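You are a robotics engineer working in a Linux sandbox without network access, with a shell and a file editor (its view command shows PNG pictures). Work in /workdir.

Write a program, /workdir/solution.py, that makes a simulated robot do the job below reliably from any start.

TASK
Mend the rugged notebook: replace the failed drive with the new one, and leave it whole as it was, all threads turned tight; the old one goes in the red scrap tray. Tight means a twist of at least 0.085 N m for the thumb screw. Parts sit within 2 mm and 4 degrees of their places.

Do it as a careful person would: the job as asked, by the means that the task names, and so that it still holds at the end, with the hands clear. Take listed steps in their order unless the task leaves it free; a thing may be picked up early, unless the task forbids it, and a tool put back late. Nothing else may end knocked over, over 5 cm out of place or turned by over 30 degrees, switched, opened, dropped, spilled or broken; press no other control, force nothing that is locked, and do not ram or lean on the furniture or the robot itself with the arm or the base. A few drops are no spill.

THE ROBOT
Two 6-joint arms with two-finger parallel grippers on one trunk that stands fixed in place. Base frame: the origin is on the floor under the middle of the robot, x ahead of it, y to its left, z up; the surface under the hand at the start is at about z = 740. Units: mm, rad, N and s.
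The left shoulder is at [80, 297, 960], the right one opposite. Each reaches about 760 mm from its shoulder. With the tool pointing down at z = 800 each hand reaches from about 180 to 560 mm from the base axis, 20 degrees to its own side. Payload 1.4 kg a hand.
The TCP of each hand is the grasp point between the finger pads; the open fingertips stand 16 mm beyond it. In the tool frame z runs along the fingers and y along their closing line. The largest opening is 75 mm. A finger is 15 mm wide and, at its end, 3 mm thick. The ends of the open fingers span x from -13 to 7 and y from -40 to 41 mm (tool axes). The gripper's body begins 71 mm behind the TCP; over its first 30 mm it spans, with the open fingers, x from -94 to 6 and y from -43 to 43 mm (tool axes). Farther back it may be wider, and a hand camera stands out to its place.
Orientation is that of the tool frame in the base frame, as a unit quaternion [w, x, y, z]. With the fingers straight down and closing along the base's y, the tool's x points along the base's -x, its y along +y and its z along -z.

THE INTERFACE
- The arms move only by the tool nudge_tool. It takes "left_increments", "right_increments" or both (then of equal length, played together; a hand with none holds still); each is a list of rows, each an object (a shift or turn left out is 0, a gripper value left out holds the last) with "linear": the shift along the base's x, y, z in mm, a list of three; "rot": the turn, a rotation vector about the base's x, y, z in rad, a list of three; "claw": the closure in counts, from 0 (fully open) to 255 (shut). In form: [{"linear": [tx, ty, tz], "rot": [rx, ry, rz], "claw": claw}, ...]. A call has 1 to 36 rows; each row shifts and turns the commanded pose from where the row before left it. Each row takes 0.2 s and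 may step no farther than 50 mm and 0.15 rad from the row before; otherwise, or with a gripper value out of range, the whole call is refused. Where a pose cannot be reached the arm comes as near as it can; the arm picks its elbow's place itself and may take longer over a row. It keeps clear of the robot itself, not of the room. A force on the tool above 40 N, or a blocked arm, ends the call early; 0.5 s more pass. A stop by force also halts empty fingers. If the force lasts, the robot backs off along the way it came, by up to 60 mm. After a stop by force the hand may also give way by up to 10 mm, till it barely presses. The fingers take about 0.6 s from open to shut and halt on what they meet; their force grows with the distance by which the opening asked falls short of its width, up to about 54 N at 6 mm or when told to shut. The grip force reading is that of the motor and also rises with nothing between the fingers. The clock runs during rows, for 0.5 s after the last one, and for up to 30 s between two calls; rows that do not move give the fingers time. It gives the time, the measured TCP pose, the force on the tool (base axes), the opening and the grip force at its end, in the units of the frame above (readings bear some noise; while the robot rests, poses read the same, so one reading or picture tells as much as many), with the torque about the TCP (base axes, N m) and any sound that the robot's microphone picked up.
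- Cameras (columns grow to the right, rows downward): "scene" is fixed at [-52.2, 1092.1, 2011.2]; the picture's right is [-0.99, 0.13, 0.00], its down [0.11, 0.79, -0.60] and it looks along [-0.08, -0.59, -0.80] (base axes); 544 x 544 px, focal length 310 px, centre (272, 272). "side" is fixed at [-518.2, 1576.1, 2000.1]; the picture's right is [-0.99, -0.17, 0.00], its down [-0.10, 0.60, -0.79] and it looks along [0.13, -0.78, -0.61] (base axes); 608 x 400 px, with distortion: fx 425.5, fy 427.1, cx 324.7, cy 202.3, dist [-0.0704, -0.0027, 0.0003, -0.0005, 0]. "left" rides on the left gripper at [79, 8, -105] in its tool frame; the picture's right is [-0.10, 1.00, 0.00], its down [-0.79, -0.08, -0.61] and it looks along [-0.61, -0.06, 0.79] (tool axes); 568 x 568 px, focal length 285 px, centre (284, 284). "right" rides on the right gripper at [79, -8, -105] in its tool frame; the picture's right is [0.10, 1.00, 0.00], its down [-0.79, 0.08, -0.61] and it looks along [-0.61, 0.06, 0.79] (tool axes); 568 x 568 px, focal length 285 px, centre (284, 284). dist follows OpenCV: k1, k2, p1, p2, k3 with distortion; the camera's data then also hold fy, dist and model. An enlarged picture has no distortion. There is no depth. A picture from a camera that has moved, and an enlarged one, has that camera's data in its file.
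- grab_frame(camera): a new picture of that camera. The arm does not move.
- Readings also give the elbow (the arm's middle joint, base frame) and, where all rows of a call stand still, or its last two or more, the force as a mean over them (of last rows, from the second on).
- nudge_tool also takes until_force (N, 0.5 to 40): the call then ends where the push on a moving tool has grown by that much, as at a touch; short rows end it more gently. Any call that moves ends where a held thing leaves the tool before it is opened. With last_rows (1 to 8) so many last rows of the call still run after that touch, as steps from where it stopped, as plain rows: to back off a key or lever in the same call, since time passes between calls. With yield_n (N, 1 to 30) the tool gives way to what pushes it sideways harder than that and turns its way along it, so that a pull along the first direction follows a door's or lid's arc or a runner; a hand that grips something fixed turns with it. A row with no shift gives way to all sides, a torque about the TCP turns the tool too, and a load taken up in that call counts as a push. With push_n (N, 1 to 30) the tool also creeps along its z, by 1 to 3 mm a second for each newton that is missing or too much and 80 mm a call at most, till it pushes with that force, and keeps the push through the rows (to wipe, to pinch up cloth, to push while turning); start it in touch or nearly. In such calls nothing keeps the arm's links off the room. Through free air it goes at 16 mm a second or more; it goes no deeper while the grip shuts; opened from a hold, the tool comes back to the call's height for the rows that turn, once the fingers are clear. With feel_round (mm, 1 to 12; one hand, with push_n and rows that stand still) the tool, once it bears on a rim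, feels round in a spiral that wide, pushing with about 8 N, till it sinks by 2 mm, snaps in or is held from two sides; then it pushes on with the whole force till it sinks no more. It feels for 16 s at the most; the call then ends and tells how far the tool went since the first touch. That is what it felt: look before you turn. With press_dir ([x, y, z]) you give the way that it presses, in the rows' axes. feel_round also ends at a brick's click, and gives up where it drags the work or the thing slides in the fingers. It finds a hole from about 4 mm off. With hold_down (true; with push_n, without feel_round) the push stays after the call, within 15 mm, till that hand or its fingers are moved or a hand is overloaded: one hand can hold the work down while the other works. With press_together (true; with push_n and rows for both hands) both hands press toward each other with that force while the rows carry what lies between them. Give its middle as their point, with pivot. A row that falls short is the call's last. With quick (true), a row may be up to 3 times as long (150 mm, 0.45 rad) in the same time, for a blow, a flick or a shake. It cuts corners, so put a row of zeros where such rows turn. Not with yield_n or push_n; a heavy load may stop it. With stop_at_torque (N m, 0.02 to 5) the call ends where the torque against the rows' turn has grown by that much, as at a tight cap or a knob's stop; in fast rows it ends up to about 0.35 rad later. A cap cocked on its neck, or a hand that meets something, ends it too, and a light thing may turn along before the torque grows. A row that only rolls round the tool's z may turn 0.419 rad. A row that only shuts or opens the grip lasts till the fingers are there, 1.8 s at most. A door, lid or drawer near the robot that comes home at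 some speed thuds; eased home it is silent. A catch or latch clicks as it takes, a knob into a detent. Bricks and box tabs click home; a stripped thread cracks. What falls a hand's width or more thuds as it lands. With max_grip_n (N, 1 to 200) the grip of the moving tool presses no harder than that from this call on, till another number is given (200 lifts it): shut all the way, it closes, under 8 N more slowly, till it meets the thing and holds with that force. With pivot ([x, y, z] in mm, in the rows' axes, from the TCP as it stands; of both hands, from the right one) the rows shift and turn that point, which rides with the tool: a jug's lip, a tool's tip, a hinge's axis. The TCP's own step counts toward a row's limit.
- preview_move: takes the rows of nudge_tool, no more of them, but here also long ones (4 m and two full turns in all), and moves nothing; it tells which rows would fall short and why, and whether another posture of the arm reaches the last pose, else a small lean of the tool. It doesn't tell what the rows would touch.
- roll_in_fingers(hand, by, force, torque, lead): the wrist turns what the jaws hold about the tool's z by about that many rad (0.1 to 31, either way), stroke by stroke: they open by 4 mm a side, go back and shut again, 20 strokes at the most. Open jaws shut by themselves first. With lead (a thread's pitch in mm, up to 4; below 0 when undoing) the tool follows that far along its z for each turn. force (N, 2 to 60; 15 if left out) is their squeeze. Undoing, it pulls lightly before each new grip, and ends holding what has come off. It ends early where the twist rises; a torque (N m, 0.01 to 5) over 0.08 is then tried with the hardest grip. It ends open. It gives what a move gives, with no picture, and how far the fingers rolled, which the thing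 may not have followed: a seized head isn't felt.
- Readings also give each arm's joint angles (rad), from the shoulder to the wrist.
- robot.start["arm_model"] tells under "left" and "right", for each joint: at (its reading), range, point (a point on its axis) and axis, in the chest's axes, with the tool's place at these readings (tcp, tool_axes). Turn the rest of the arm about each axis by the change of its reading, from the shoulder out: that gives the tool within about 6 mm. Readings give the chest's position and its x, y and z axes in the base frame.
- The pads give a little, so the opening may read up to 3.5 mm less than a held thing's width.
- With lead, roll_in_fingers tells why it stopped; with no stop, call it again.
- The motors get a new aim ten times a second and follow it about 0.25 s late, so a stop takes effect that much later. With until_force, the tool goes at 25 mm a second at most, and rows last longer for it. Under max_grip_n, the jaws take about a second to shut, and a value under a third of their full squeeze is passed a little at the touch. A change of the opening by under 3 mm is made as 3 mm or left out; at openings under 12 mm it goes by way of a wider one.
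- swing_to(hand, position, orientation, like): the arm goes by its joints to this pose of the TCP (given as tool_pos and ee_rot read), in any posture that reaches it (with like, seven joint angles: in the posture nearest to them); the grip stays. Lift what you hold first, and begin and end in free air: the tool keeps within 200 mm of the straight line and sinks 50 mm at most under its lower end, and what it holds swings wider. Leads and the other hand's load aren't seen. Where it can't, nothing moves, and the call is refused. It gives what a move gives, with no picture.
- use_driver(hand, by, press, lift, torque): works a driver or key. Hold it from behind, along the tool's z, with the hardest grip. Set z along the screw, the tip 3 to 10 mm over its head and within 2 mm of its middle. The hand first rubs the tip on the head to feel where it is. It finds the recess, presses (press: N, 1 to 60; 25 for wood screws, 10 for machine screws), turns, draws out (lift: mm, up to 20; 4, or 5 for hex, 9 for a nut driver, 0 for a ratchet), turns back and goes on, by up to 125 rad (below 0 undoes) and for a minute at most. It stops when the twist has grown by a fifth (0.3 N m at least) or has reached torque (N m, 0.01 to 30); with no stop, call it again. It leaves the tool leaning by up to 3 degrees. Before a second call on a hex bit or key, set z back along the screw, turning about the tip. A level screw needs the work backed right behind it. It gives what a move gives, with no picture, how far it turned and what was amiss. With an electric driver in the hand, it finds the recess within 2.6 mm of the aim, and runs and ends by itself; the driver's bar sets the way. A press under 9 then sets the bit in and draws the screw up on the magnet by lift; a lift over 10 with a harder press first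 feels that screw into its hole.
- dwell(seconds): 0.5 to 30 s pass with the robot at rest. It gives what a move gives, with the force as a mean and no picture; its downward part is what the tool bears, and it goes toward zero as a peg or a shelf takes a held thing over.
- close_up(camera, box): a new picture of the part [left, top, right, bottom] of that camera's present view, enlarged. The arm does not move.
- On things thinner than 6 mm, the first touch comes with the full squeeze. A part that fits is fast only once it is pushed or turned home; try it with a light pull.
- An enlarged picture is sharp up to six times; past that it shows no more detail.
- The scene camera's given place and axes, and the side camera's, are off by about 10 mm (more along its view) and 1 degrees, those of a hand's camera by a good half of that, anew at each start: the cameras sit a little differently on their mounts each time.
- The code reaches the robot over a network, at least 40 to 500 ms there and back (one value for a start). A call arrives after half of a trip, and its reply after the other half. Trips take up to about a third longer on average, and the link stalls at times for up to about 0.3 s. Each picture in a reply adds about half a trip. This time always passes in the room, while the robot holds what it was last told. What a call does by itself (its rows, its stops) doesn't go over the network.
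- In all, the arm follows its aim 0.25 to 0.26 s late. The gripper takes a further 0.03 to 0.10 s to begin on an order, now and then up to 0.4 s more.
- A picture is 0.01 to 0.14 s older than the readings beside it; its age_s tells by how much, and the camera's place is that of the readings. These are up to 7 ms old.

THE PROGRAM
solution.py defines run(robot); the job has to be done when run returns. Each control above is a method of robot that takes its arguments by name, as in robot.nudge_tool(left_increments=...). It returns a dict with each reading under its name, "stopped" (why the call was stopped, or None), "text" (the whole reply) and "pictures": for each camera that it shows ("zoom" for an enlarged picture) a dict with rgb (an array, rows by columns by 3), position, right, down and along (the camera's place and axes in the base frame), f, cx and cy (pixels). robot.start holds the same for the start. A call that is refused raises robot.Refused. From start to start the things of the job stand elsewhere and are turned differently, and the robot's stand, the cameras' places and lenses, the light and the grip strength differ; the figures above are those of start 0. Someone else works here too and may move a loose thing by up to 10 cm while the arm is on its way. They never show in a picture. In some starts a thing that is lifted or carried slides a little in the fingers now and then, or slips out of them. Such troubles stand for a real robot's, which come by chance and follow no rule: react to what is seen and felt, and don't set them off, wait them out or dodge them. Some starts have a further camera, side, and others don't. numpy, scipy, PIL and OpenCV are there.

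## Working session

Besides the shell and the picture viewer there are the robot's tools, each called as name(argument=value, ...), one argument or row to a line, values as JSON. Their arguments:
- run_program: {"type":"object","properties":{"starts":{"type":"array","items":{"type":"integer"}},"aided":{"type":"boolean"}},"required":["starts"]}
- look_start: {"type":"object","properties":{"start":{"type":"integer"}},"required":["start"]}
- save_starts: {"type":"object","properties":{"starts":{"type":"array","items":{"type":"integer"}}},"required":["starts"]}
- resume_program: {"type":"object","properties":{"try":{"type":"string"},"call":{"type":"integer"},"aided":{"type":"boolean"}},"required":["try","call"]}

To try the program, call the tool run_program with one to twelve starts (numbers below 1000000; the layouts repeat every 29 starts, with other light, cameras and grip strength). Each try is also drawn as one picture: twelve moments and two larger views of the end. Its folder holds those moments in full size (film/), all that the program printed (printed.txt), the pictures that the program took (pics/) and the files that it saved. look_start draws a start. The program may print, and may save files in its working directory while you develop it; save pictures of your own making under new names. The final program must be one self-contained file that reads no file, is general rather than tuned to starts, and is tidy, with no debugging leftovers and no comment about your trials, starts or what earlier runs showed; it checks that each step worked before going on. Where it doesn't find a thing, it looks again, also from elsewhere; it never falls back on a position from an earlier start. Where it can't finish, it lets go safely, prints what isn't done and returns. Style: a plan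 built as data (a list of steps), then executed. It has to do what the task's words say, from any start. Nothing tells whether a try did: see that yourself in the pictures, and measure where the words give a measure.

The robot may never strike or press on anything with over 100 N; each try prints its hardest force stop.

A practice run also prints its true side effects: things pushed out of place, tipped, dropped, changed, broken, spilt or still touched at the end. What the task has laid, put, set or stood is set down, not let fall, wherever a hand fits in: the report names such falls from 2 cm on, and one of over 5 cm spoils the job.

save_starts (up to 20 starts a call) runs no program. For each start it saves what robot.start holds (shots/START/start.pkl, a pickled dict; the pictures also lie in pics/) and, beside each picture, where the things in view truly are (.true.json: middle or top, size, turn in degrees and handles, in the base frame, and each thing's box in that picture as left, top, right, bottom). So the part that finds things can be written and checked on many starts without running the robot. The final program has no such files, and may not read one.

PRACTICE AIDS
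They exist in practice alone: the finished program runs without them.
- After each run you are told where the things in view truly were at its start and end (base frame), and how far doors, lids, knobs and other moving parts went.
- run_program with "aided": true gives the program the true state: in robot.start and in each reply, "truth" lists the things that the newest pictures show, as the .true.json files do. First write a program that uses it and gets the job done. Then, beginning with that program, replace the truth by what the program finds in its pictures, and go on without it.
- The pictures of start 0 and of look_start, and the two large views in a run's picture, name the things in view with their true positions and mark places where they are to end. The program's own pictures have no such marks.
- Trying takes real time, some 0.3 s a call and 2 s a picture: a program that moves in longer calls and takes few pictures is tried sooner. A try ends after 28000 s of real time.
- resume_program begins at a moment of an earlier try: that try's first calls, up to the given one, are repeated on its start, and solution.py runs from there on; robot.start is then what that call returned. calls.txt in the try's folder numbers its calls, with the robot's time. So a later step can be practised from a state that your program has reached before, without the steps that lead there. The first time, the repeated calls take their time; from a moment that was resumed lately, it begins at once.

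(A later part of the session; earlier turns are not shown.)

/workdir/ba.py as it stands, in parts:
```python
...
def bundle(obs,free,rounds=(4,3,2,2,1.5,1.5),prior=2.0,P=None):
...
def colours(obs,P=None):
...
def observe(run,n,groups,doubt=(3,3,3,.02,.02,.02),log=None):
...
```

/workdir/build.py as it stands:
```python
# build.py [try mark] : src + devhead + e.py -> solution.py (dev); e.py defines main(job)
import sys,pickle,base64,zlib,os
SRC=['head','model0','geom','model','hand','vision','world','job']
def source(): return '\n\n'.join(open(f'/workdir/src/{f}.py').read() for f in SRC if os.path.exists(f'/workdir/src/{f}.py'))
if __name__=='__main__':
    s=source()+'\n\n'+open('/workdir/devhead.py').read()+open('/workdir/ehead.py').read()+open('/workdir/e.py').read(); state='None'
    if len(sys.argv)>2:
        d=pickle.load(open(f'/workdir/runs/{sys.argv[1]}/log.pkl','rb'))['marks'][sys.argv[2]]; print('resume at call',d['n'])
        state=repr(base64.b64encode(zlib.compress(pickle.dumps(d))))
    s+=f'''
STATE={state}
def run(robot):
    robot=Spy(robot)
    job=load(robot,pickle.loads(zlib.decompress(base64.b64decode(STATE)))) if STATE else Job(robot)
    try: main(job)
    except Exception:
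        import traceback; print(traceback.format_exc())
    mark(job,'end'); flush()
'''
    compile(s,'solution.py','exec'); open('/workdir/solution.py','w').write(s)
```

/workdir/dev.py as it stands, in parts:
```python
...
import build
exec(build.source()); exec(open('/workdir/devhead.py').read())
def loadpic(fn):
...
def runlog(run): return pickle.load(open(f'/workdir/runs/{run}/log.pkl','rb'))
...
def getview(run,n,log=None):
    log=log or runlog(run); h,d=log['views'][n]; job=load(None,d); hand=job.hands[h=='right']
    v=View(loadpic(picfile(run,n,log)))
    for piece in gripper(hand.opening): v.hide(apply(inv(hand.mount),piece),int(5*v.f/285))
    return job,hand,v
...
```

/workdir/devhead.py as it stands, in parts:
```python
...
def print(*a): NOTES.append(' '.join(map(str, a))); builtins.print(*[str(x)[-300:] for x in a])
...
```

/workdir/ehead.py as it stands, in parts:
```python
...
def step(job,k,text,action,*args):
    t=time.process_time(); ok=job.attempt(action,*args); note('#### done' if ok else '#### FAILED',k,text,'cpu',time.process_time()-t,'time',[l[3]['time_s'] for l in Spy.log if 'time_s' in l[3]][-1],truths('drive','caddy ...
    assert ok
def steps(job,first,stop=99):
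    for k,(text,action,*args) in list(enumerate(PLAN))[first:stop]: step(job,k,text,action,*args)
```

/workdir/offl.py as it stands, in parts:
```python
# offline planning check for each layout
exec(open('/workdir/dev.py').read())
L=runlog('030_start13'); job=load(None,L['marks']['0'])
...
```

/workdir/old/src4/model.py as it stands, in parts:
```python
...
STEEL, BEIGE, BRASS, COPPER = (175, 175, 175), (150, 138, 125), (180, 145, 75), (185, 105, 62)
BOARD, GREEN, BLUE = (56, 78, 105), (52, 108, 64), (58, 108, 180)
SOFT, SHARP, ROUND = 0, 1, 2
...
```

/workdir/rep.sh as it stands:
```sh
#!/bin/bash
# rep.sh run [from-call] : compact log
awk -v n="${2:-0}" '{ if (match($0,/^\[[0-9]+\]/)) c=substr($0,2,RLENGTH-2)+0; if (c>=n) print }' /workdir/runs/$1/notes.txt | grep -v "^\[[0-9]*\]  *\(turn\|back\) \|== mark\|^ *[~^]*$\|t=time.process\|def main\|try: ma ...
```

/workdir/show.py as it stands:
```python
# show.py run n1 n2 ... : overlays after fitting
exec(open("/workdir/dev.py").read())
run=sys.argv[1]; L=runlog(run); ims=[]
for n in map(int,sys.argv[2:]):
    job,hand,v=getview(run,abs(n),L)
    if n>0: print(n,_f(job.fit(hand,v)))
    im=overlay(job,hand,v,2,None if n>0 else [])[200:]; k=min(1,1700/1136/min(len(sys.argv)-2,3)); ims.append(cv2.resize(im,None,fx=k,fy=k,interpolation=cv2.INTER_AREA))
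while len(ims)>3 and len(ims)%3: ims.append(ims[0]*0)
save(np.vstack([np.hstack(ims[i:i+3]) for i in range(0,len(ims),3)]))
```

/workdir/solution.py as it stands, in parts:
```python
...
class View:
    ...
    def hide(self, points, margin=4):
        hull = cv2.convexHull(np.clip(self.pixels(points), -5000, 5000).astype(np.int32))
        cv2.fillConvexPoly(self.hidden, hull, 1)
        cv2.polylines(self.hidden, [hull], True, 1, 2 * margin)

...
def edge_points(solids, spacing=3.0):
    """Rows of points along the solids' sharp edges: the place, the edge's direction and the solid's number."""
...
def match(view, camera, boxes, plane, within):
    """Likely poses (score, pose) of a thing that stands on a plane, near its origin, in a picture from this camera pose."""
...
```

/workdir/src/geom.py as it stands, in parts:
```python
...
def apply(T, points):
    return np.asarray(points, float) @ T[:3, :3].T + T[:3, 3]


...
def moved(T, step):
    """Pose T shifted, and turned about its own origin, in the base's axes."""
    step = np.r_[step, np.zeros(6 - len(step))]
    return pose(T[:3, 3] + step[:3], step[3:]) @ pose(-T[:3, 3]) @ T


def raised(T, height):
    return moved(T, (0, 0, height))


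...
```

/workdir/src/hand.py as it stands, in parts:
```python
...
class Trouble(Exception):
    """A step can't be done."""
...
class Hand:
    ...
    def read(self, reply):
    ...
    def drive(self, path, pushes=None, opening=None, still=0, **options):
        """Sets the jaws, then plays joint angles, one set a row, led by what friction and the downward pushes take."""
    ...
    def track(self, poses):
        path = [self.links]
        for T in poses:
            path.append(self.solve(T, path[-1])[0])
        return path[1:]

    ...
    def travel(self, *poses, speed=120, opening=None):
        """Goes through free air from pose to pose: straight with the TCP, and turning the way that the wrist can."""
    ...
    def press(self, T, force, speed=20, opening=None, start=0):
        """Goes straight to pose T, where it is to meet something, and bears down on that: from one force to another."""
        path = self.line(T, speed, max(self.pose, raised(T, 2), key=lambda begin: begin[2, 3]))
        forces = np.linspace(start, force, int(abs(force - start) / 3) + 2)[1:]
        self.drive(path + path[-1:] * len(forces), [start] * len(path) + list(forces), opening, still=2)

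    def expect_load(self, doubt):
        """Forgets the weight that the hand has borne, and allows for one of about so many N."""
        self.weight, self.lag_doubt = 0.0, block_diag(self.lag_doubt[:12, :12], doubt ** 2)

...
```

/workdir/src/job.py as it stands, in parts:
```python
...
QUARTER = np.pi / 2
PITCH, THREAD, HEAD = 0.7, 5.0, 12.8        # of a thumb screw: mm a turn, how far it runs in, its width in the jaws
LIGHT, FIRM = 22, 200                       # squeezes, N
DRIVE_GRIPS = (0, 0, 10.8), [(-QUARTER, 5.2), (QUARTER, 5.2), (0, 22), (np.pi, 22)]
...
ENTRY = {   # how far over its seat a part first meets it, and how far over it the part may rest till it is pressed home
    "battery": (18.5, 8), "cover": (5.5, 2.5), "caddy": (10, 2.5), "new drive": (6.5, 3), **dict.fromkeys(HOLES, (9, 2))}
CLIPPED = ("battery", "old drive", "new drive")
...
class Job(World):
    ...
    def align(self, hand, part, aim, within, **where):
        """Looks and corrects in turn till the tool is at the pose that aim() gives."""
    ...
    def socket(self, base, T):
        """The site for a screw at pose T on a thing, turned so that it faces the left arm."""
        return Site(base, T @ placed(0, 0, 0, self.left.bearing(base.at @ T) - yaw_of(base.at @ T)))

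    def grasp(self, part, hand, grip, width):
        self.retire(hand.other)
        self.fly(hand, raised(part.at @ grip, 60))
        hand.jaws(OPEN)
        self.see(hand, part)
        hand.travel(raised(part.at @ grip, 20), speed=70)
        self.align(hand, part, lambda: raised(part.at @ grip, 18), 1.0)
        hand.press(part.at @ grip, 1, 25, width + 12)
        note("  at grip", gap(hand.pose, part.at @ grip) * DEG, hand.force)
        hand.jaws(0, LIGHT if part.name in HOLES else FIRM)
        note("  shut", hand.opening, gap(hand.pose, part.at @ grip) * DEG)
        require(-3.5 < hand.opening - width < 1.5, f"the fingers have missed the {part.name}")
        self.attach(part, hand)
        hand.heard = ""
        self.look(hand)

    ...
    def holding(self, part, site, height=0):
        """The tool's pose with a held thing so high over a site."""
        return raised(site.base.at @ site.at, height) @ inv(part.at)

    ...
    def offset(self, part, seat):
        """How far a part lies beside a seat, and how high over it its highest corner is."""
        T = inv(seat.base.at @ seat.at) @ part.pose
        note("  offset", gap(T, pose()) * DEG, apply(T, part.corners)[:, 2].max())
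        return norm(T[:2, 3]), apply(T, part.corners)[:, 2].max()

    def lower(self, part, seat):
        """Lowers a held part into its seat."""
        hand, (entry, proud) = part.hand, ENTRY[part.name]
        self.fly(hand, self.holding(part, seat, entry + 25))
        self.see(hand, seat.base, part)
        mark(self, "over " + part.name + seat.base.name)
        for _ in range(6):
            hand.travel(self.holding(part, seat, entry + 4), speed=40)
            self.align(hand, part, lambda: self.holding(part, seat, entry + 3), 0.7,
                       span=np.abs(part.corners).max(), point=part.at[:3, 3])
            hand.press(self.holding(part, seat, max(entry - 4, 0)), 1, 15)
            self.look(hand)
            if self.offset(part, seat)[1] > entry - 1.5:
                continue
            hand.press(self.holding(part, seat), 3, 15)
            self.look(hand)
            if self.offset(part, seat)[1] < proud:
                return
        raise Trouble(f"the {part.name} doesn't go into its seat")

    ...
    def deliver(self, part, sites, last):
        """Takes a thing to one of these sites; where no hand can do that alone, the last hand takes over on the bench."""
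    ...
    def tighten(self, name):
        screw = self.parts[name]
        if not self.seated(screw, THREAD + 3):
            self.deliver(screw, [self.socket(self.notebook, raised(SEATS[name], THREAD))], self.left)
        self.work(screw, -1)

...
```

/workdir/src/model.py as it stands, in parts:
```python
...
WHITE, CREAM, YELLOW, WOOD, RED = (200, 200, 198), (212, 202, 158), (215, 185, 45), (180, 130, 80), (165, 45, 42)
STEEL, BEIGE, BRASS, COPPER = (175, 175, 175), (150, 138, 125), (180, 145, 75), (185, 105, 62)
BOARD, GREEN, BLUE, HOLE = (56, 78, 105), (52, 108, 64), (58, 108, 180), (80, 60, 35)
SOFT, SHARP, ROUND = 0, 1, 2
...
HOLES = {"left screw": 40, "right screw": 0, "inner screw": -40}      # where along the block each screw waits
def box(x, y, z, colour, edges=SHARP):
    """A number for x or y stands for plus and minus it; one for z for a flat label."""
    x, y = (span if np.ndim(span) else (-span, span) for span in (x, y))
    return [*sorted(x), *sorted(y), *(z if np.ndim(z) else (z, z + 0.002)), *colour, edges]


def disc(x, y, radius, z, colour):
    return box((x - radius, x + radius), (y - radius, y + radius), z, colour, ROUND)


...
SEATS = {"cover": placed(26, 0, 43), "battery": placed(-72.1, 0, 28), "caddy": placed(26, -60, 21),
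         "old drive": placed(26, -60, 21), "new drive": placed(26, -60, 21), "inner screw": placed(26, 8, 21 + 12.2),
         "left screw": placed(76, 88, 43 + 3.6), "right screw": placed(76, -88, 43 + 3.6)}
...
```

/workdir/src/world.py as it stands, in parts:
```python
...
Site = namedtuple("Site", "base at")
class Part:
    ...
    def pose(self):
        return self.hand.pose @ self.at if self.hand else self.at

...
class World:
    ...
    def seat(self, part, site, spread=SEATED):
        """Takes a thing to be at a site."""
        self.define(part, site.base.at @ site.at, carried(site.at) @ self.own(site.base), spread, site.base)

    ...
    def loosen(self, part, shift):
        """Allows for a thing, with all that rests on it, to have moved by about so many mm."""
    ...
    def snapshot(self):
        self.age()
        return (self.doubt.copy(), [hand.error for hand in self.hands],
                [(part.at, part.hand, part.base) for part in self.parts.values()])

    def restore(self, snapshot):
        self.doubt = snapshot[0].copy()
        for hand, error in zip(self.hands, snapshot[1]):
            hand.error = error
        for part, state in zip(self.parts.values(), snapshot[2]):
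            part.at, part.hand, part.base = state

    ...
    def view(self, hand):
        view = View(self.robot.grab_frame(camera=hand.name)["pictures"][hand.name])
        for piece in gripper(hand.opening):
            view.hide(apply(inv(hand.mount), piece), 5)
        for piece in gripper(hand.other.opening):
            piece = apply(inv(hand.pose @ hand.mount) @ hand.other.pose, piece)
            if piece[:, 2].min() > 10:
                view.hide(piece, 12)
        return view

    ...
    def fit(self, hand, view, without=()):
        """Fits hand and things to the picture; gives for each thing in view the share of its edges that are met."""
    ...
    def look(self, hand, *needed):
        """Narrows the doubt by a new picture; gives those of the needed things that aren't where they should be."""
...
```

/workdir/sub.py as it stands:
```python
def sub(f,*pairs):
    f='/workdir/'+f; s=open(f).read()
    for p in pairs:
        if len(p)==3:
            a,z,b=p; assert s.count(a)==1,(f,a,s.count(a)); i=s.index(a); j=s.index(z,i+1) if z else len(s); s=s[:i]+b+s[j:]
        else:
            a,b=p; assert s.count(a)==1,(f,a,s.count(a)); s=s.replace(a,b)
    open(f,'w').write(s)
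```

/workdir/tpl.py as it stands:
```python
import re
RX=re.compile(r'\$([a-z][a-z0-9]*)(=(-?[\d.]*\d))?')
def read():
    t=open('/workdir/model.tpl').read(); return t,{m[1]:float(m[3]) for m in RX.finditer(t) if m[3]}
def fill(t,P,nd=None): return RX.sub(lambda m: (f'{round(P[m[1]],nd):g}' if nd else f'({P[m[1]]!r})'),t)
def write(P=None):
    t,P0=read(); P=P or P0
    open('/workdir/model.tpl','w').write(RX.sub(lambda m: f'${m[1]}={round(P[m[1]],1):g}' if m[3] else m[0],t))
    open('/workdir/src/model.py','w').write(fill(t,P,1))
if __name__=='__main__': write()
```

View /tmp/a.png

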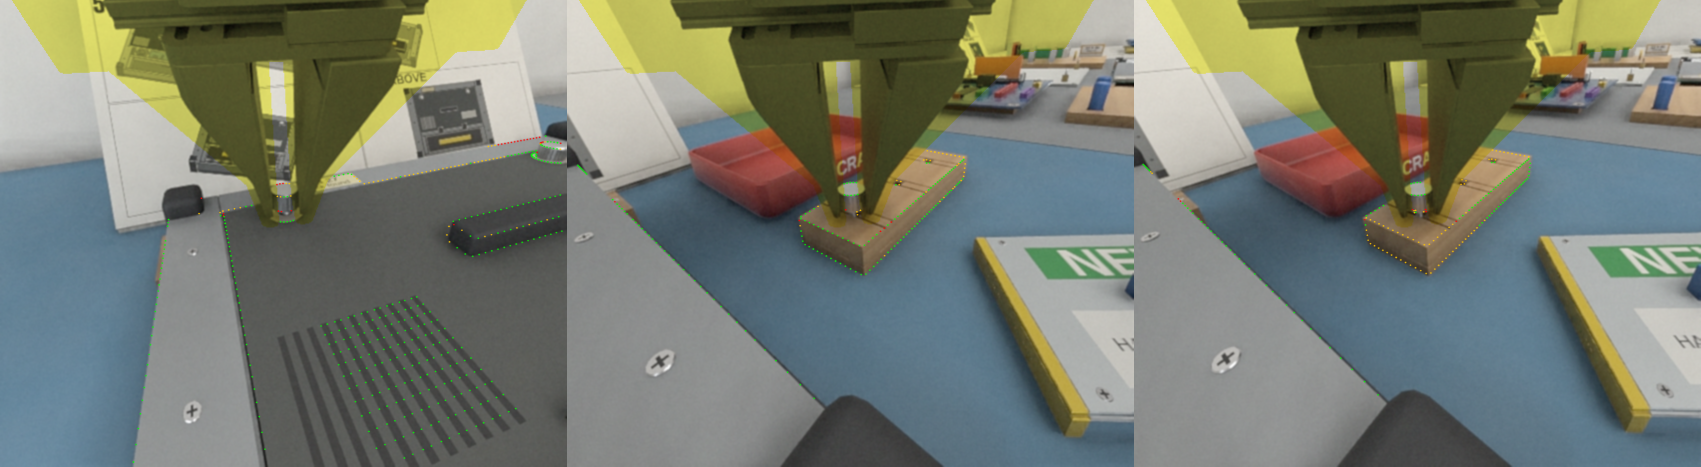

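```bash
cd /workdir && cat > /tmp/o.py <<'E'
exec(open("/workdir/dev.py").read())
note=lambda *a: None
import re
C=[]
for run in ('034_start5','034_start0','034_start13','034_start9','035_start0'):
    L=runlog(run); T={l[0]:l[3].get('truth',[]) for l in L['log']}
    for line in open(f'/workdir/runs/{run}/notes.txt'):
        m=re.match(r'\[(\d+)\]   screw \[',line)
        if not m: continue
        n=int(m[1])
        for k in (n,n-2):
            if k not in L['views']: continue
            job,hand,v=getview(run,k,L)
            S=min((job.parts[x] for x in HOLES),key=lambda p:norm((job.notebook.at@SEATS[p.name])[:2,3]-hand.pose[:2,3]))
            at=(job.notebook.at@SEATS[S.name])[:3,3]
            t=[t['centre'] for t in T[k] if t['name']=='thumb screw' and norm(np.array(t['centre'][:2])-at[:2])<14]
            if t and S.at is not None and (run!='034_start13' or k<300): C.append((job,hand,v,S,5*(t[0][2]-(773 if 'inner' in S.name else 786)>2)))
builtins.print(len(C))
def test(label,boxes):
    R=[]
    for job,hand,v,S,z in C:
        s=job.snapshot(); S.boxes=np.array(boxes,float); S.rows=edge_points(S.boxes,2)
        job.seat(S,Site(job.notebook,raised(SEATS[S.name],2.5)),(.7,.7,3,.05,.05,.01)); met=job.fit(hand,v)
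        R.append((z,'inner' in S.name,(inv(job.notebook.at@SEATS[S.name])@S.at)[2,3]-z,met.get(S,0))); job.restore(s)
    R=np.array(R,float); builtins.print(label,*[f'z{z} in{i}: {R[w,2].mean():.2f}±{R[w,2].std():.2f} met {np.median(R[w,3]):.2f}/{R[w,3].min():.2f} |' for z in (0,5) for i in (0,1) for w in [(R[:,0]==z)&(R[:,1]==i)]])
test('old',[disc(0,0,6.9,(0,8.1),STEEL)])
test('shank',[disc(0,0,6.9,(0,8.1),STEEL),disc(0,0,2,(-8.4,0),STEEL)])
test('6.6',[disc(0,0,6.6,(0,8.6),STEEL),disc(0,0,2,(-8.4,0),STEEL)])
test('dark',[disc(0,0,6.7,(0,8.6),(110,120,130)),disc(0,0,6.5,8.6,STEEL),disc(0,0,2,(-8.4,0),STEEL)])
test('toponly',[box(4,4,(0,8.6),(110,115,120),SOFT),disc(0,0,6.5,8.6,STEEL),disc(0,0,2,(-8.4,0),STEEL)])
E
OMP_NUM_THREADS=1 python /tmp/o.py
```

```text
72
old z0 in0: 0.21±0.31 met 0.97/0.80 | z0 in1: 0.37±0.12 met 1.00/0.90 | z5 in0: -1.00±0.32 met 1.00/0.62 | z5 in1: -0.83±0.25 met 1.00/0.91 |
shank z0 in0: 0.21±0.31 met 0.97/0.80 | z0 in1: 0.37±0.12 met 1.00/0.90 | z5 in0: -0.98±0.34 met 1.00/0.62 | z5 in1: -0.83±0.25 met 1.00/0.91 |
6.6 z0 in0: -0.08±0.25 met 0.89/0.65 | z0 in1: 0.16±0.14 met 0.98/0.73 | z5 in0: -1.46±0.38 met 0.85/0.54 | z5 in1: -1.30±0.28 met 0.92/0.58 |
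dark z0 in0: 0.01±0.32 met 0.98/0.72 | z0 in1: 4.55±4.26 met 0.62/0.36 | z5 in0: -1.19±0.30 met 0.88/0.66 | z5 in1: -2.16±1.49 met 0.52/0.02 |
toponly z0 in0: 0.13±0.29 met 0.63/0.46 | z0 in1: 0.31±0.16 met 0.69/0.59 | z5 in0: -1.25±0.36 met 0.62/0.29 | z5 in1: -1.28±0.31 met 0.73/0.46 |
```

```bash
cd /workdir && python - <<'E'
from sub import sub
sub('model.tpl',("$sl=9","$sl=8"),
('''    "block": [box($kx=20, $ky=60, (0, $kz=16), WOOD), *(box($kh=2.8, (y - $kh, y + $kh), $kz, HOLE) for y in HOLES.values())],''','''    "block": [box($kx=20, $ky=60, (0, $kz=16), WOOD)],'''),
("BOARD, GREEN, BLUE, HOLE = (56, 78, 105), (52, 108, 64), (58, 108, 180), (80, 60, 35)","BOARD, GREEN, BLUE = (56, 78, 105), (52, 108, 64), (58, 108, 180)"))
sub('src/world.py',("view.hide(apply(inv(hand.mount), piece), 5)","view.hide(apply(inv(hand.mount), piece), 4)"))
sub('src/hand.py',("    def expect_load(",'''    def wiggle(self, T, force, radius):
        """Feels for a hole round pose T, in a spiral, bearing down all the while."""
        angles = np.linspace(0, 5 * np.pi, 26)[1:]
        spiral = [moved(T, radius * min(angle / 12 + 0.2, 1) * np.array([np.cos(angle), np.sin(angle)])) for angle in angles]
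        self.drive(self.track([*spiral, T]), force, still=2)

    def expect_load('''))
sub('src/job.py',
("PITCH, THREAD, HEAD = 0.7, 5.0, 12.8        # of a thumb screw: mm a turn, how far it runs in, its width in the jaws",
 "PITCH, THREAD = 0.7, 5.0        # of a thumb screw: mm a turn, and how far it runs in at most\nLOOSE, HEAD = 4.2, 12.8         # how high it stands when it is free, and its width in the jaws"),
("LIGHT, FIRM = 22, 200                       # squeezes, N","LIGHT, FIRM = 22, 200           # squeezes, N"),
("dict.fromkeys(HOLES, (9, 2))","dict.fromkeys(HOLES, (8, 2))"),
("hand.press(part.at @ grip, 1, 25, width + 12)","hand.press(part.at @ grip, 0 if part.name in HOLES else 1, 25, width + 12)"),
("raised(SEATS[name], THREAD))","raised(SEATS[name], LOOSE))"),
('''        for _ in range(6):
            hand.travel(self.holding''',"        raise Trouble(f\"the {part.name} doesn't go into",'''        for attempt in range(6):
            hand.travel(self.holding(part, seat, entry + 4), speed=40)
            self.align(hand, part, lambda: self.holding(part, seat, entry + 3), 0.7,
                       span=np.abs(part.corners).max(), point=part.at[:3, 3])
            hand.press(self.holding(part, seat, max(entry - 4, 0)), 1, 15)
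            if self.depth(part, seat) > entry - 1.5:
                continue
            hand.press(self.holding(part, seat), 3, 15)
            if attempt and part.name in HOLES:
                hand.wiggle(self.holding(part, seat), 3, 2)
            if self.depth(part, seat) < proud:
                return
'''),
("    def lower(self",'''    def depth(self, part, seat):
        """How far a held part, which may have nudged what it goes into, has still to go down."""
        self.loosen(seat.base, 1 if part.name in HOLES else 0.2)
        self.look(part.hand)
        return self.offset(part, seat)[1]

    def lower(self'''))
E
python tpl.py; cat > /tmp/o.py <<'E'
exec(open("/workdir/ba.py").read())
note=lambda *a: None
obs=[]
for run,ns in (('035_start9',(73,94,97,99,101,105,109,113)),('035_start0',(92,95,97,99))):
    L=runlog(run)
    for n in ns:
        if n in L['views']: obs.append(observe(run,n,{('block',):None},(1,1,1,.01,.01,.01),L))
for run in ('035_start9','035_start0'):
    L=runlog(run); n=[k for k in L['views'] if k>22][0]; T=L['marks']['1']['parts']['block']['at']; obs.append(observe(run,n,{('block',):T},(1,1,1,.01,.01,.01),L))
bundle(obs,['kx','kz']); builtins.print([o['met'] for o in obs]); colours(obs)
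E
python /tmp/o.py; cat > e.py <<'E'
def main(job):
    steps(job,0,2); steps(job,3,4)
    S=job.parts['left screw']; H=job.left
    for k in range(5):
        step(job,f's{k}','stow',Job.stow,'left screw')
        step(job,f'b{k}','back',lambda job: job.deliver(S,[job.socket(job.notebook, raised(SEATS[S.name], LOOSE))], H))
E
python build.py
```

```text
Traceback (most recent call last):
  File "/tmp/o.py", line 10, in <module>
    bundle(obs,['kx','kz']); builtins.print([o['met'] for o in obs]); colours(obs)
    ~~~~~~^^^^^^^^^^^^^^^^^
  File "<string>", line 33, in bundle
TypeError: print() got an unexpected keyword argument 'end'
```

run_program(
  starts=[9,0,13],
  aided=true,
)

```text
start 9: the program ran to its end; ended at 364 s after 142 calls; force stops 0; side effects: wl cover screw is still touched; picture: runs/036_start9/film.png
truly, at the start (base frame, mm): service cover middle [511.0, 115.0, 789.0], turned -90.0 degrees; drive middle [347.0, -133.0, 750.0], turned -144.0 degrees; clip-in battery middle [423.0, 115.0, 782.0], turned -90.0 degrees; thumb screw middle [561.0, 27.0, 786.0], turned -90.0 degrees; red scrap tray top [563.0, -167.0, 744.0], turned -93.0 degrees; white precision screwdriver middle [330.0, 645.0, 747.0], turned -178.0 degrees; blue precision screwdriver middle [372.0, 645.0, 747.0], turned 4.0 degrees; red precision screwdriver middle [422.0, 645.0, 747.0], turned 4.0 degrees; screw block middle [460.0, -150.0, 748.0], turned -90.0 degrees; yellow precision screwdriver middle [471.0, 645.0, 747.0], turned 2.0 degrees; green precision screwdriver middle [319.0, 781.0, 747.0], turned -5.0 degrees; orange precision screwdriver middle [378.0, 780.0, 747.0], turned 177.0 degrees; black precision screwdriver middle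 [419.0, 781.0, 747.0], turned -5.0 degrees; steel thumb nut middle [331.0, -415.0, 757.0], turned 90.0 degrees; rugged notebook middle [485.0, 115.0, 771.0], turned -90.0 degrees; red scrap tray middle [563.0, -167.0, 752.0], turned -93.0 degrees
truly, at the end (base frame, mm): service cover middle [511.0, 115.0, 789.0], turned -90.0 degrees; drive middle [347.0, -133.0, 750.0], turned -144.0 degrees; clip-in battery middle [423.0, 115.0, 782.0], turned -90.0 degrees; thumb screw middle [561.0, 201.0, 825.0], turned -145.0 degrees; thumb screw middle [561.0, 27.0, 786.0], turned -90.0 degrees; red scrap tray top [563.0, -167.0, 744.0], turned -93.0 degrees; rugged notebook middle [485.0, 115.0, 771.0], turned -90.0 degrees; notebook leaflet middle [743.0, 102.0, 873.0], turned -90.0 degrees; steel thumb nut middle [331.0, -415.0, 757.0], turned 90.0 degrees; cooler clip middle [379.0, -415.0, 762.0], turned -90.0 degrees; steel thumb nut middle [331.0, -461.0, 757.0], turned 90.0 degrees; cooler clip middle [379.0, -460.0, 762.0], turned -90.0 degrees; steel thumb nut middle [331.0, -507.0, 757.0], turned 90.0 degrees; parts block middle [355.0, -485.0, 746.0], turned -90.0 degrees; beeper middle [379.0, -505.0, 754.0], turned -90.0 degrees; steel thumb nut middle [331.0, -553.0, 757.0], turned 90.0 degrees
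I don't see the left screw where it should be
I don't see the left screw where it should be
I don't see the left screw where it should be
I don't see the left screw where it should be
I don't see the left screw where it should be
{k}','back',lambda job: job.deliver(S,[job.socket(job.notebook, raised(SEATS[S.name], LOOSE))], H))
    ~~~~^^^^^^^^^^^^^^^^^^^^^^^^^^^^^^^^^^^^^^^^^^^^^^^^^^^^^^^^^^^^^^^^^^^^^^^^^^^^^^^^^^^^^^^^^^^^^^^^^^^^^^^^^^^
  File "solution.py", line 1460, in step
    assert ok
           ^^
AssertionError

start 0: the program ran to its end; ended at 381 s after 144 calls; force stops 0; side effects: wl cover screw is still touched; picture: runs/036_start0/film.png
truly, at the start (base frame, mm): service cover middle [561.0, 215.0, 789.0], turned -90.0 degrees; drive middle [396.0, -91.0, 750.0], turned -44.0 degrees; clip-in battery middle [473.0, 215.0, 782.0], turned -90.0 degrees; thumb screw middle [611.0, 303.0, 786.0], turned -90.0 degrees; thumb screw middle [611.0, 127.0, 786.0], turned -90.0 degrees; red scrap tray top [639.0, -67.0, 744.0], turned -78.0 degrees; screw block middle [510.0, -50.0, 748.0], turned -90.0 degrees; steel thumb nut middle [381.0, -315.0, 757.0], turned 90.0 degrees; rugged notebook middle [535.0, 215.0, 771.0], turned -90.0 degrees; cooler clip middle [429.0, -315.0, 762.0], turned -90.0 degrees; steel thumb nut middle [381.0, -361.0, 757.0], turned 90.0 degrees; cooler clip middle [429.0, -360.0, 762.0], turned -90.0 degrees; parts block middle [405.0, -385.0, 746.0], turned -90.0 degrees; steel thumb nut middle [381.0, -407.0, 757.0], turned 90.0 degrees; beeper middle [429.0, -405.0, 754.0], turned -90.0 degrees; red scrap tray middle [639.0, -67.0, 752.0], turned -78.0 degrees
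truly, at the end (base frame, mm): service cover middle [561.0, 215.0, 789.0], turned -90.0 degrees; drive middle [396.0, -91.0, 750.0], turned -44.0 degrees; clip-in battery middle [473.0, 215.0, 782.0], turned -90.0 degrees; thumb screw middle [609.0, 302.0, 824.0], turned 129.0 degrees; thumb screw middle [611.0, 127.0, 786.0], turned -90.0 degrees; red scrap tray top [639.0, -67.0, 744.0], turned -78.0 degrees; rugged notebook middle [535.0, 215.0, 771.0], turned -90.0 degrees; notebook leaflet middle [789.0, 249.0, 873.0], turned -89.0 degrees; steel thumb nut middle [381.0, -407.0, 757.0], turned 90.0 degrees; steel thumb nut middle [381.0, -453.0, 757.0], turned 90.0 degrees; steel thumb nut middle [381.0, -361.0, 757.0], turned 90.0 degrees; beeper middle [429.0, -405.0, 754.0], turned -90.0 degrees; cooler clip middle [429.0, -360.0, 762.0], turned -90.0 degrees; parts block middle [405.0, -385.0, 746.0], turned -90.0 degrees; steel thumb nut middle [381.0, -315.0, 757.0], turned 90.0 degrees; cooler clip middle [429.0, -315.0, 762.0], turned -90.0 degrees
I don't see the left screw where it should be
I don't see the left screw where it should be
I don't see the left screw where it should be
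I don't see the left screw where it should be
I don't see the left screw where it should be
{k}','back',lambda job: job.deliver(S,[job.socket(job.notebook, raised(SEATS[S.name], LOOSE))], H))
    ~~~~^^^^^^^^^^^^^^^^^^^^^^^^^^^^^^^^^^^^^^^^^^^^^^^^^^^^^^^^^^^^^^^^^^^^^^^^^^^^^^^^^^^^^^^^^^^^^^^^^^^^^^^^^^^
  File "solution.py", line 1460, in step
    assert ok
           ^^
AssertionError

start 13: the program ran to its end; ended at 478 s after 230 calls; force stops 0; side effects: wl cover screw is still touched; picture: runs/036_start13/film.png
truly, at the start (base frame, mm): service cover middle [411.0, 215.0, 789.0], turned -90.0 degrees; drive middle [237.0, -125.0, 750.0], turned 110.0 degrees; clip-in battery middle [323.0, 215.0, 782.0], turned -90.0 degrees; thumb screw middle [461.0, 303.0, 786.0], turned -90.0 degrees; thumb screw middle [461.0, 127.0, 786.0], turned -90.0 degrees; red scrap tray top [474.0, -65.0, 744.0], turned -86.0 degrees; rugged notebook middle [385.0, 215.0, 771.0], turned -90.0 degrees; screw block middle [360.0, -50.0, 748.0], turned -90.0 degrees; red scrap tray middle [474.0, -65.0, 752.0], turned -86.0 degrees; cooler clip middle [279.0, -315.0, 762.0], turned -90.0 degrees; steel thumb nut middle [231.0, -315.0, 757.0], turned 90.0 degrees; notebook leaflet middle [616.0, 317.0, 873.0], turned -90.0 degrees; cooler clip middle [279.0, -360.0, 762.0], turned -90.0 degrees; steel thumb nut middle [231.0, -361.0, 757.0], turned 90.0 degrees; parts block middle [255.0, -385.0, 746.0], turned -90.0 degrees; beeper middle [279.0, -405.0, 754.0], turned -90.0 degrees
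truly, at the end (base frame, mm): service cover middle [411.0, 215.0, 789.0], turned -90.0 degrees; drive middle [237.0, -125.0, 750.0], turned 110.0 degrees; clip-in battery middle [323.0, 215.0, 782.0], turned -90.0 degrees; thumb screw middle [461.0, 303.0, 824.0], turned 136.0 degrees; thumb screw middle [461.0, 127.0, 786.0], turned -90.0 degrees; red scrap tray top [474.0, -65.0, 744.0], turned -86.0 degrees; rugged notebook middle [385.0, 215.0, 771.0], turned -90.0 degrees; notebook leaflet middle [616.0, 317.0, 873.0], turned -90.0 degrees; beeper middle [279.0, -405.0, 754.0], turned -90.0 degrees; cooler clip middle [279.0, -360.0, 762.0], turned -90.0 degrees; steel thumb nut middle [231.0, -407.0, 757.0], turned 90.0 degrees; steel thumb nut middle [231.0, -453.0, 757.0], turned 90.0 degrees; parts block middle [255.0, -385.0, 746.0], turned -90.0 degrees; steel thumb nut middle [231.0, -361.0, 757.0], turned 90.0 degrees; cooler clip middle [279.0, -315.0, 762.0], turned -90.0 degrees; steel thumb nut middle [231.0, -315.0, 757.0], turned 90.0 degrees
the left screw doesn't go into its seat
the left screw doesn't go into its seat
I don't see the notebook where it should be
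I don't see the left screw where it should be
I don't see the left screw where it should be
I don't see the left screw where it should be
I don't see the left screw where it should be
{k}','back',lambda job: job.deliver(S,[job.socket(job.notebook, raised(SEATS[S.name], LOOSE))], H))
    ~~~~^^^^^^^^^^^^^^^^^^^^^^^^^^^^^^^^^^^^^^^^^^^^^^^^^^^^^^^^^^^^^^^^^^^^^^^^^^^^^^^^^^^^^^^^^^^^^^^^^^^^^^^^^^^
  File "solution.py", line 1460, in step
    assert ok
           ^^
AssertionError
```

```bash
cd /workdir && sed -i "s/^def print(\*a): .*/def print(*a, **k): NOTES.append(' '.join(map(str, a))); builtins.print(*[str(x)[-120:] for x in a], **k)/" devhead.py && sed -i "s/^exec(build.source()); exec(open('\/workdir\/devhead.py').read())/&; print=builtins.print/" dev.py && python /tmp/o.py; echo; ./rep.sh 036_start9 76 150 | head -42; ./rep.sh 036_start13 76 150 | grep -v align | head -50; python show.py 036_start9 $(grep -B3 -m1 "I don't see" runs/036_start9/notes.txt | head -1 | sed 's/\].*//; s/\[//') 
```

```text
1393/1818 1619/1830 1637/1831 1635/1831 1632/1829 1624/1828 
kx=20.0 kz=15.9
[[0.5], [0.96], [1.0], [0.96], [0.93], [0.95], [0.96], [0.96], [0.93], [0.97], [0.95], [0.98], [0.94]]
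(70, 107, 140) 13 [ 70 106 138]; (108, 78, 48) 12 [94 82 66]; (180, 130, 80) 12 [138 115  88]; 
[76] look nb:0.55 cover:0.96 left screw:1.00 right screw:0.85
[78] look nb:0.70 cover:0.96 left screw:0.81 right screw:0.79
[79]   align 0.93 [ 0.67 -0.58  0.68 -0.11 -0.73 -0.25]
[80]   at grip [ 0.94  0.47  0.29  0.09  0.05 -0.01] [ 0.13 -0.05  1.2 ]
[81]   shut 12.70 [ 0.62  0.72 -1.78  0.17 -0.07 -0.21]
[82] look nb:0.82 cover:0.96 left screw:0.54 right screw:0.84
[83]   lifted [-1.3   0.5  15.57  0.14  0.3   0.03] [-0.63 -0.13 -1.5 ]
[86] look nb:0.86 block:0.79 left screw:0.57
[88] look nb:1.00 block:0.75 left screw:0.60
[93]   align 0.39 [-0.09  0.39 -0.84 -0.72  0.4  -0.48]
[94] look nb:0.95 block:0.95 left screw:0.71
[100]   align 0.99 [ 0.74 -0.29  0.29 -1.38  0.25 -0.57]
[102] look nb:0.99 block:0.94 left screw:0.73
[102]   offset [-0.36 -0.49  2.22  0.34  0.59 -0.31] 2.34
[104] look nb:0.99 block:0.97 left screw:0.71
[104]   offset [ 0.   -0.57  2.06  0.04  0.21 -0.18] 2.09
[106] look nb:0.99 block:0.95 left screw:0.69
[112]   align 0.16 [ 0.07 -0.08 -0.11  0.45  0.    0.38]
[113] look nb:0.99 block:0.95 left screw:0.75
[113]   align 0.24 [ 0.12 -0.14  0.11  0.88  0.26  0.45]
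[115] look nb:0.96 block:0.97 left screw:0.71
[115]   offset [-0.66 -0.53  2.55  0.13  0.56 -0.36] 2.63
[118] look nb:0.99 block:0.97 left screw:0.62
[118]   offset [ 0.39 -0.19  1.91  0.13  0.11 -0.37] 1.94
[122] look nb:0.99 cover:1.00 block:0.99 left screw:0.73
[122]   offset [-0.41  0.2  -0.01 -0.   -0.   -0.39] -0.01
[122] #### done s0 stow cpu 2.94 time 332.10 [(cover, [511, 115, 789], -90, 0), (drive, [347, -133, 750], -144, 0), (battery, [423, 115, 782], -90, 0)
[122] route left screw left 12.80 0.45 notebook [76.  88.  50.8] -0.19
[125] look nb:0.96 cover:1.00 block:0.97 left screw:0.82
[127] look nb:1.00 block:0.98 left screw:0.63
[128]   align 0.52 [ 0.51 -0.02 -0.09 -0.28 -0.26  0.08]
[129]   at grip [-0.69 -0.08  1.63  0.29  0.15 -0.08] [ 1.15 -0.88  1.25]
[130]   shut 12.60 [-0.15 -1.03 -0.25 -0.1  -0.09 -0.  ]
[131] look nb:0.99 block:0.98 left screw:0.42
[134] look nb:0.42 cover:0.97 right screw:0.79
I dont see the left screw where it should be
[136] look nb:0.49 cover:0.97 right screw:0.79
I dont see the left screw where it should be
[138] look nb:0.54 cover:0.97 right screw:0.79
I dont see the left screw where it should be
[140] look nb:0.55 cover:0.97 right screw:0.79
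I dont see the left screw where it should be
[76] look nb:0.35 cover:0.96 left screw:0.98
[76]   without cover:0.96 left screw:0.98
[77]   at grip [ 0.22 -0.11 -0.29 -0.04  0.15  0.04] [ 1.35 -0.22  1.19]
[78]   shut 12.60 [-1.02  0.02 -2.01 -0.03  0.19  0.06]
[79] look nb:0.66 cover:0.96 left screw:0.88
[80]   lifted [-0.86 -0.02 13.68 -0.    0.16  0.  ] [ 0.38 -0.28 -2.04]
[83] look nb:1.00 block:0.78 left screw:0.69
[85] look nb:1.00 block:0.80 left screw:0.41
[90] look nb:0.97 block:0.79 left screw:0.69
[92] look nb:1.00 block:0.83 left screw:0.68
[92]   offset [-1.2  -0.47  2.79  0.53  0.11 -0.43] 2.86
[94] look nb:1.00 block:0.97 left screw:0.76
[94]   offset [-0.6  -0.42  2.11  0.66  0.53  0.1 ] 2.26
[96] look nb:0.97 block:0.88 left screw:0.50
[100] look nb:1.00 block:0.98 left screw:0.68
[100]   offset [-0.48  0.18  3.65  1.21  0.33 -0.31] 3.83
[103] look nb:1.00 block:0.98 left screw:0.78
[103]   offset [-0.05 -0.05  2.18  0.18 -0.03 -0.05] 2.20
[105] look nb:1.00 block:0.96 left screw:0.57
[107] look nb:1.00 block:1.00 left screw:0.78
[107]   offset [-0.38  0.37  2.75  0.17  0.2  -0.19] 2.80
[110] look nb:1.00 block:0.97 left screw:0.78
[110]   offset [ 0.26  0.2   2.03 -0.11 -0.06 -0.22] 2.05
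[112] look nb:1.00 block:0.76 left screw:0.58
[115] look nb:1.00 block:0.97 left screw:0.82
[115]   offset [ 0.76 -0.44  4.77  0.03  0.15 -0.53] 4.79
[118] look nb:1.00 block:0.99 left screw:0.76
[118]   offset [ 1.82 -0.13  2.06  0.55 -0.06 -0.33] 2.13
[120] look nb:1.00 block:0.88 left screw:0.57
[123] look nb:1.00 block:0.97 left screw:0.78
[123]   offset [-0.08  0.67  3.47 -0.07  0.32 -0.73] 3.52
[126] look nb:1.00 block:1.00 left screw:0.76
[126]   offset [-0.06  0.66  2.61  0.1  -0.   -0.05] 2.62
[128] look nb:1.00 block:0.99 left screw:0.75
[135] look nb:1.00 block:0.98 left screw:0.61
[138] look nb:1.00 block:0.99 left screw:0.78
[138]   offset [-0.27 -0.64  4.14  0.24  0.31 -0.23] 4.20
[141] look nb:1.00 block:0.99 left screw:0.78
[141]   offset [ 0.16 -0.48  1.99  0.4   0.26 -0.19] 2.07
the left screw doesnt go into its seat
[143] look nb:1.00 block:1.00 left screw:0.92
[145] look nb:1.00 block:0.99 left screw:0.78
[147] look nb:1.00 block:0.98 left screw:0.78
[147]   offset [-0.85 -0.09  2.86  0.14  0.37 -0.17] 2.92
[149] look nb:1.00 block:0.99 left screw:0.78
[149]   offset [-0.37 -0.06  2.09  0.18  0.44 -0.15] 2.16
[151] look nb:1.00 block:1.00 left screw:0.59
[155] look nb:1.00 block:0.99 left screw:0.78
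[155]   offset [-0.23  0.69  3.01  0.26  0.27 -0.52] 3.07
[158] look nb:0.87 block:0.99 left screw:0.78Traceback (most recent call last):
  File "/workdir/show.py", line 5, in <module>
    job,hand,v=getview(run,abs(n),L)
               ~~~~~~~^^^^^^^^^^^^^^
  File "<string>", line 14, in getview
KeyError: 130
```

```bash
cd /workdir && ls && wc -l src/* && cat src/head.py src/geom.py src/model.tpl
```

```text
an.py
an2.py
ba.py
build.py
dev.py
devhead.py
e.py
ehead.py
ev.sh
exp_head.py
kin.py
lagrep.py
lagview.py
lay.py
m1.py
model.tpl
mont.py
offl.py
old
pics
rep.sh
runs
scr.py
shares.py
shots
show.py
solution.py
src
start0
sub.py
summ.py
tpl.py
   56 src/geom.py
  239 src/hand.py
   12 src/head.py
  505 src/job.py
   97 src/model.py
  231 src/vision.py
  247 src/world.py
 1387 total
from collections import namedtuple
from functools import cached_property
from itertools import product, takewhile

import cv2
import numpy as np
from numpy.linalg import inv, norm
from scipy import fft
from scipy.linalg import block_diag
from scipy.ndimage import map_coordinates
from scipy.optimize import least_squares
from scipy.spatial.transform import Rotation
# ---------------------------------------------------------------- poses (4 x 4 matrices; mm and rad)

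def pose(position=(0, 0, 0), turn=(0, 0, 0)):
    T = np.eye(4)
    T[:3, :3] = cv2.Rodrigues(np.array(turn, float))[0]
    T[:3, 3] = position
    return T


def placed(x, y, z, yaw=0.0):
    return pose((x, y, z), (0, 0, yaw))


def yaw_of(T):
    return np.arctan2(T[1, 0] - T[0, 1], T[0, 0] + T[1, 1])


def apply(T, points):
    return np.asarray(points, float) @ T[:3, :3].T + T[:3, 3]


def gap(A, B):
    """The shift and the turn, in the base's axes, that lead from pose B to pose A."""
    return np.r_[A[:3, 3] - B[:3, 3], Rotation.from_matrix(A[:3, :3] @ B[:3, :3].T).as_rotvec()]


def moved(T, step):
    """Pose T shifted, and turned about its own origin, in the base's axes."""
    step = np.r_[step, np.zeros(6 - len(step))]
    return pose(T[:3, 3] + step[:3], step[3:]) @ pose(-T[:3, 3]) @ T


def raised(T, height):
    return moved(T, (0, 0, height))


def stepped(T, step):
    """Pose T shifted and turned in its own axes."""
    return T @ pose(step[:3], step[3:])


def pointing(position, yaw, tilt):
    """A tool pose: fingers down, then tilted about their closing line away from the camera, then turned by yaw."""
    return placed(*position, yaw) @ pose(turn=(0, np.pi - tilt, 0))


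def eased(count):
    """Shares of a way, one for each row, that begin and end gently."""
    t = np.arange(1, count + 1) / count
    return t * t * (3 - 2 * t)


def carried(T):
    """The step, in its own axes, of a frame that rides at pose T on another, for each step of that other."""
    back = T[:3, :3].T
    return np.block([[back, -back @ np.cross(np.eye(3), T[:3, 3])], [0 * back, back]])cat: src/model.tpl: No such file or directory
```

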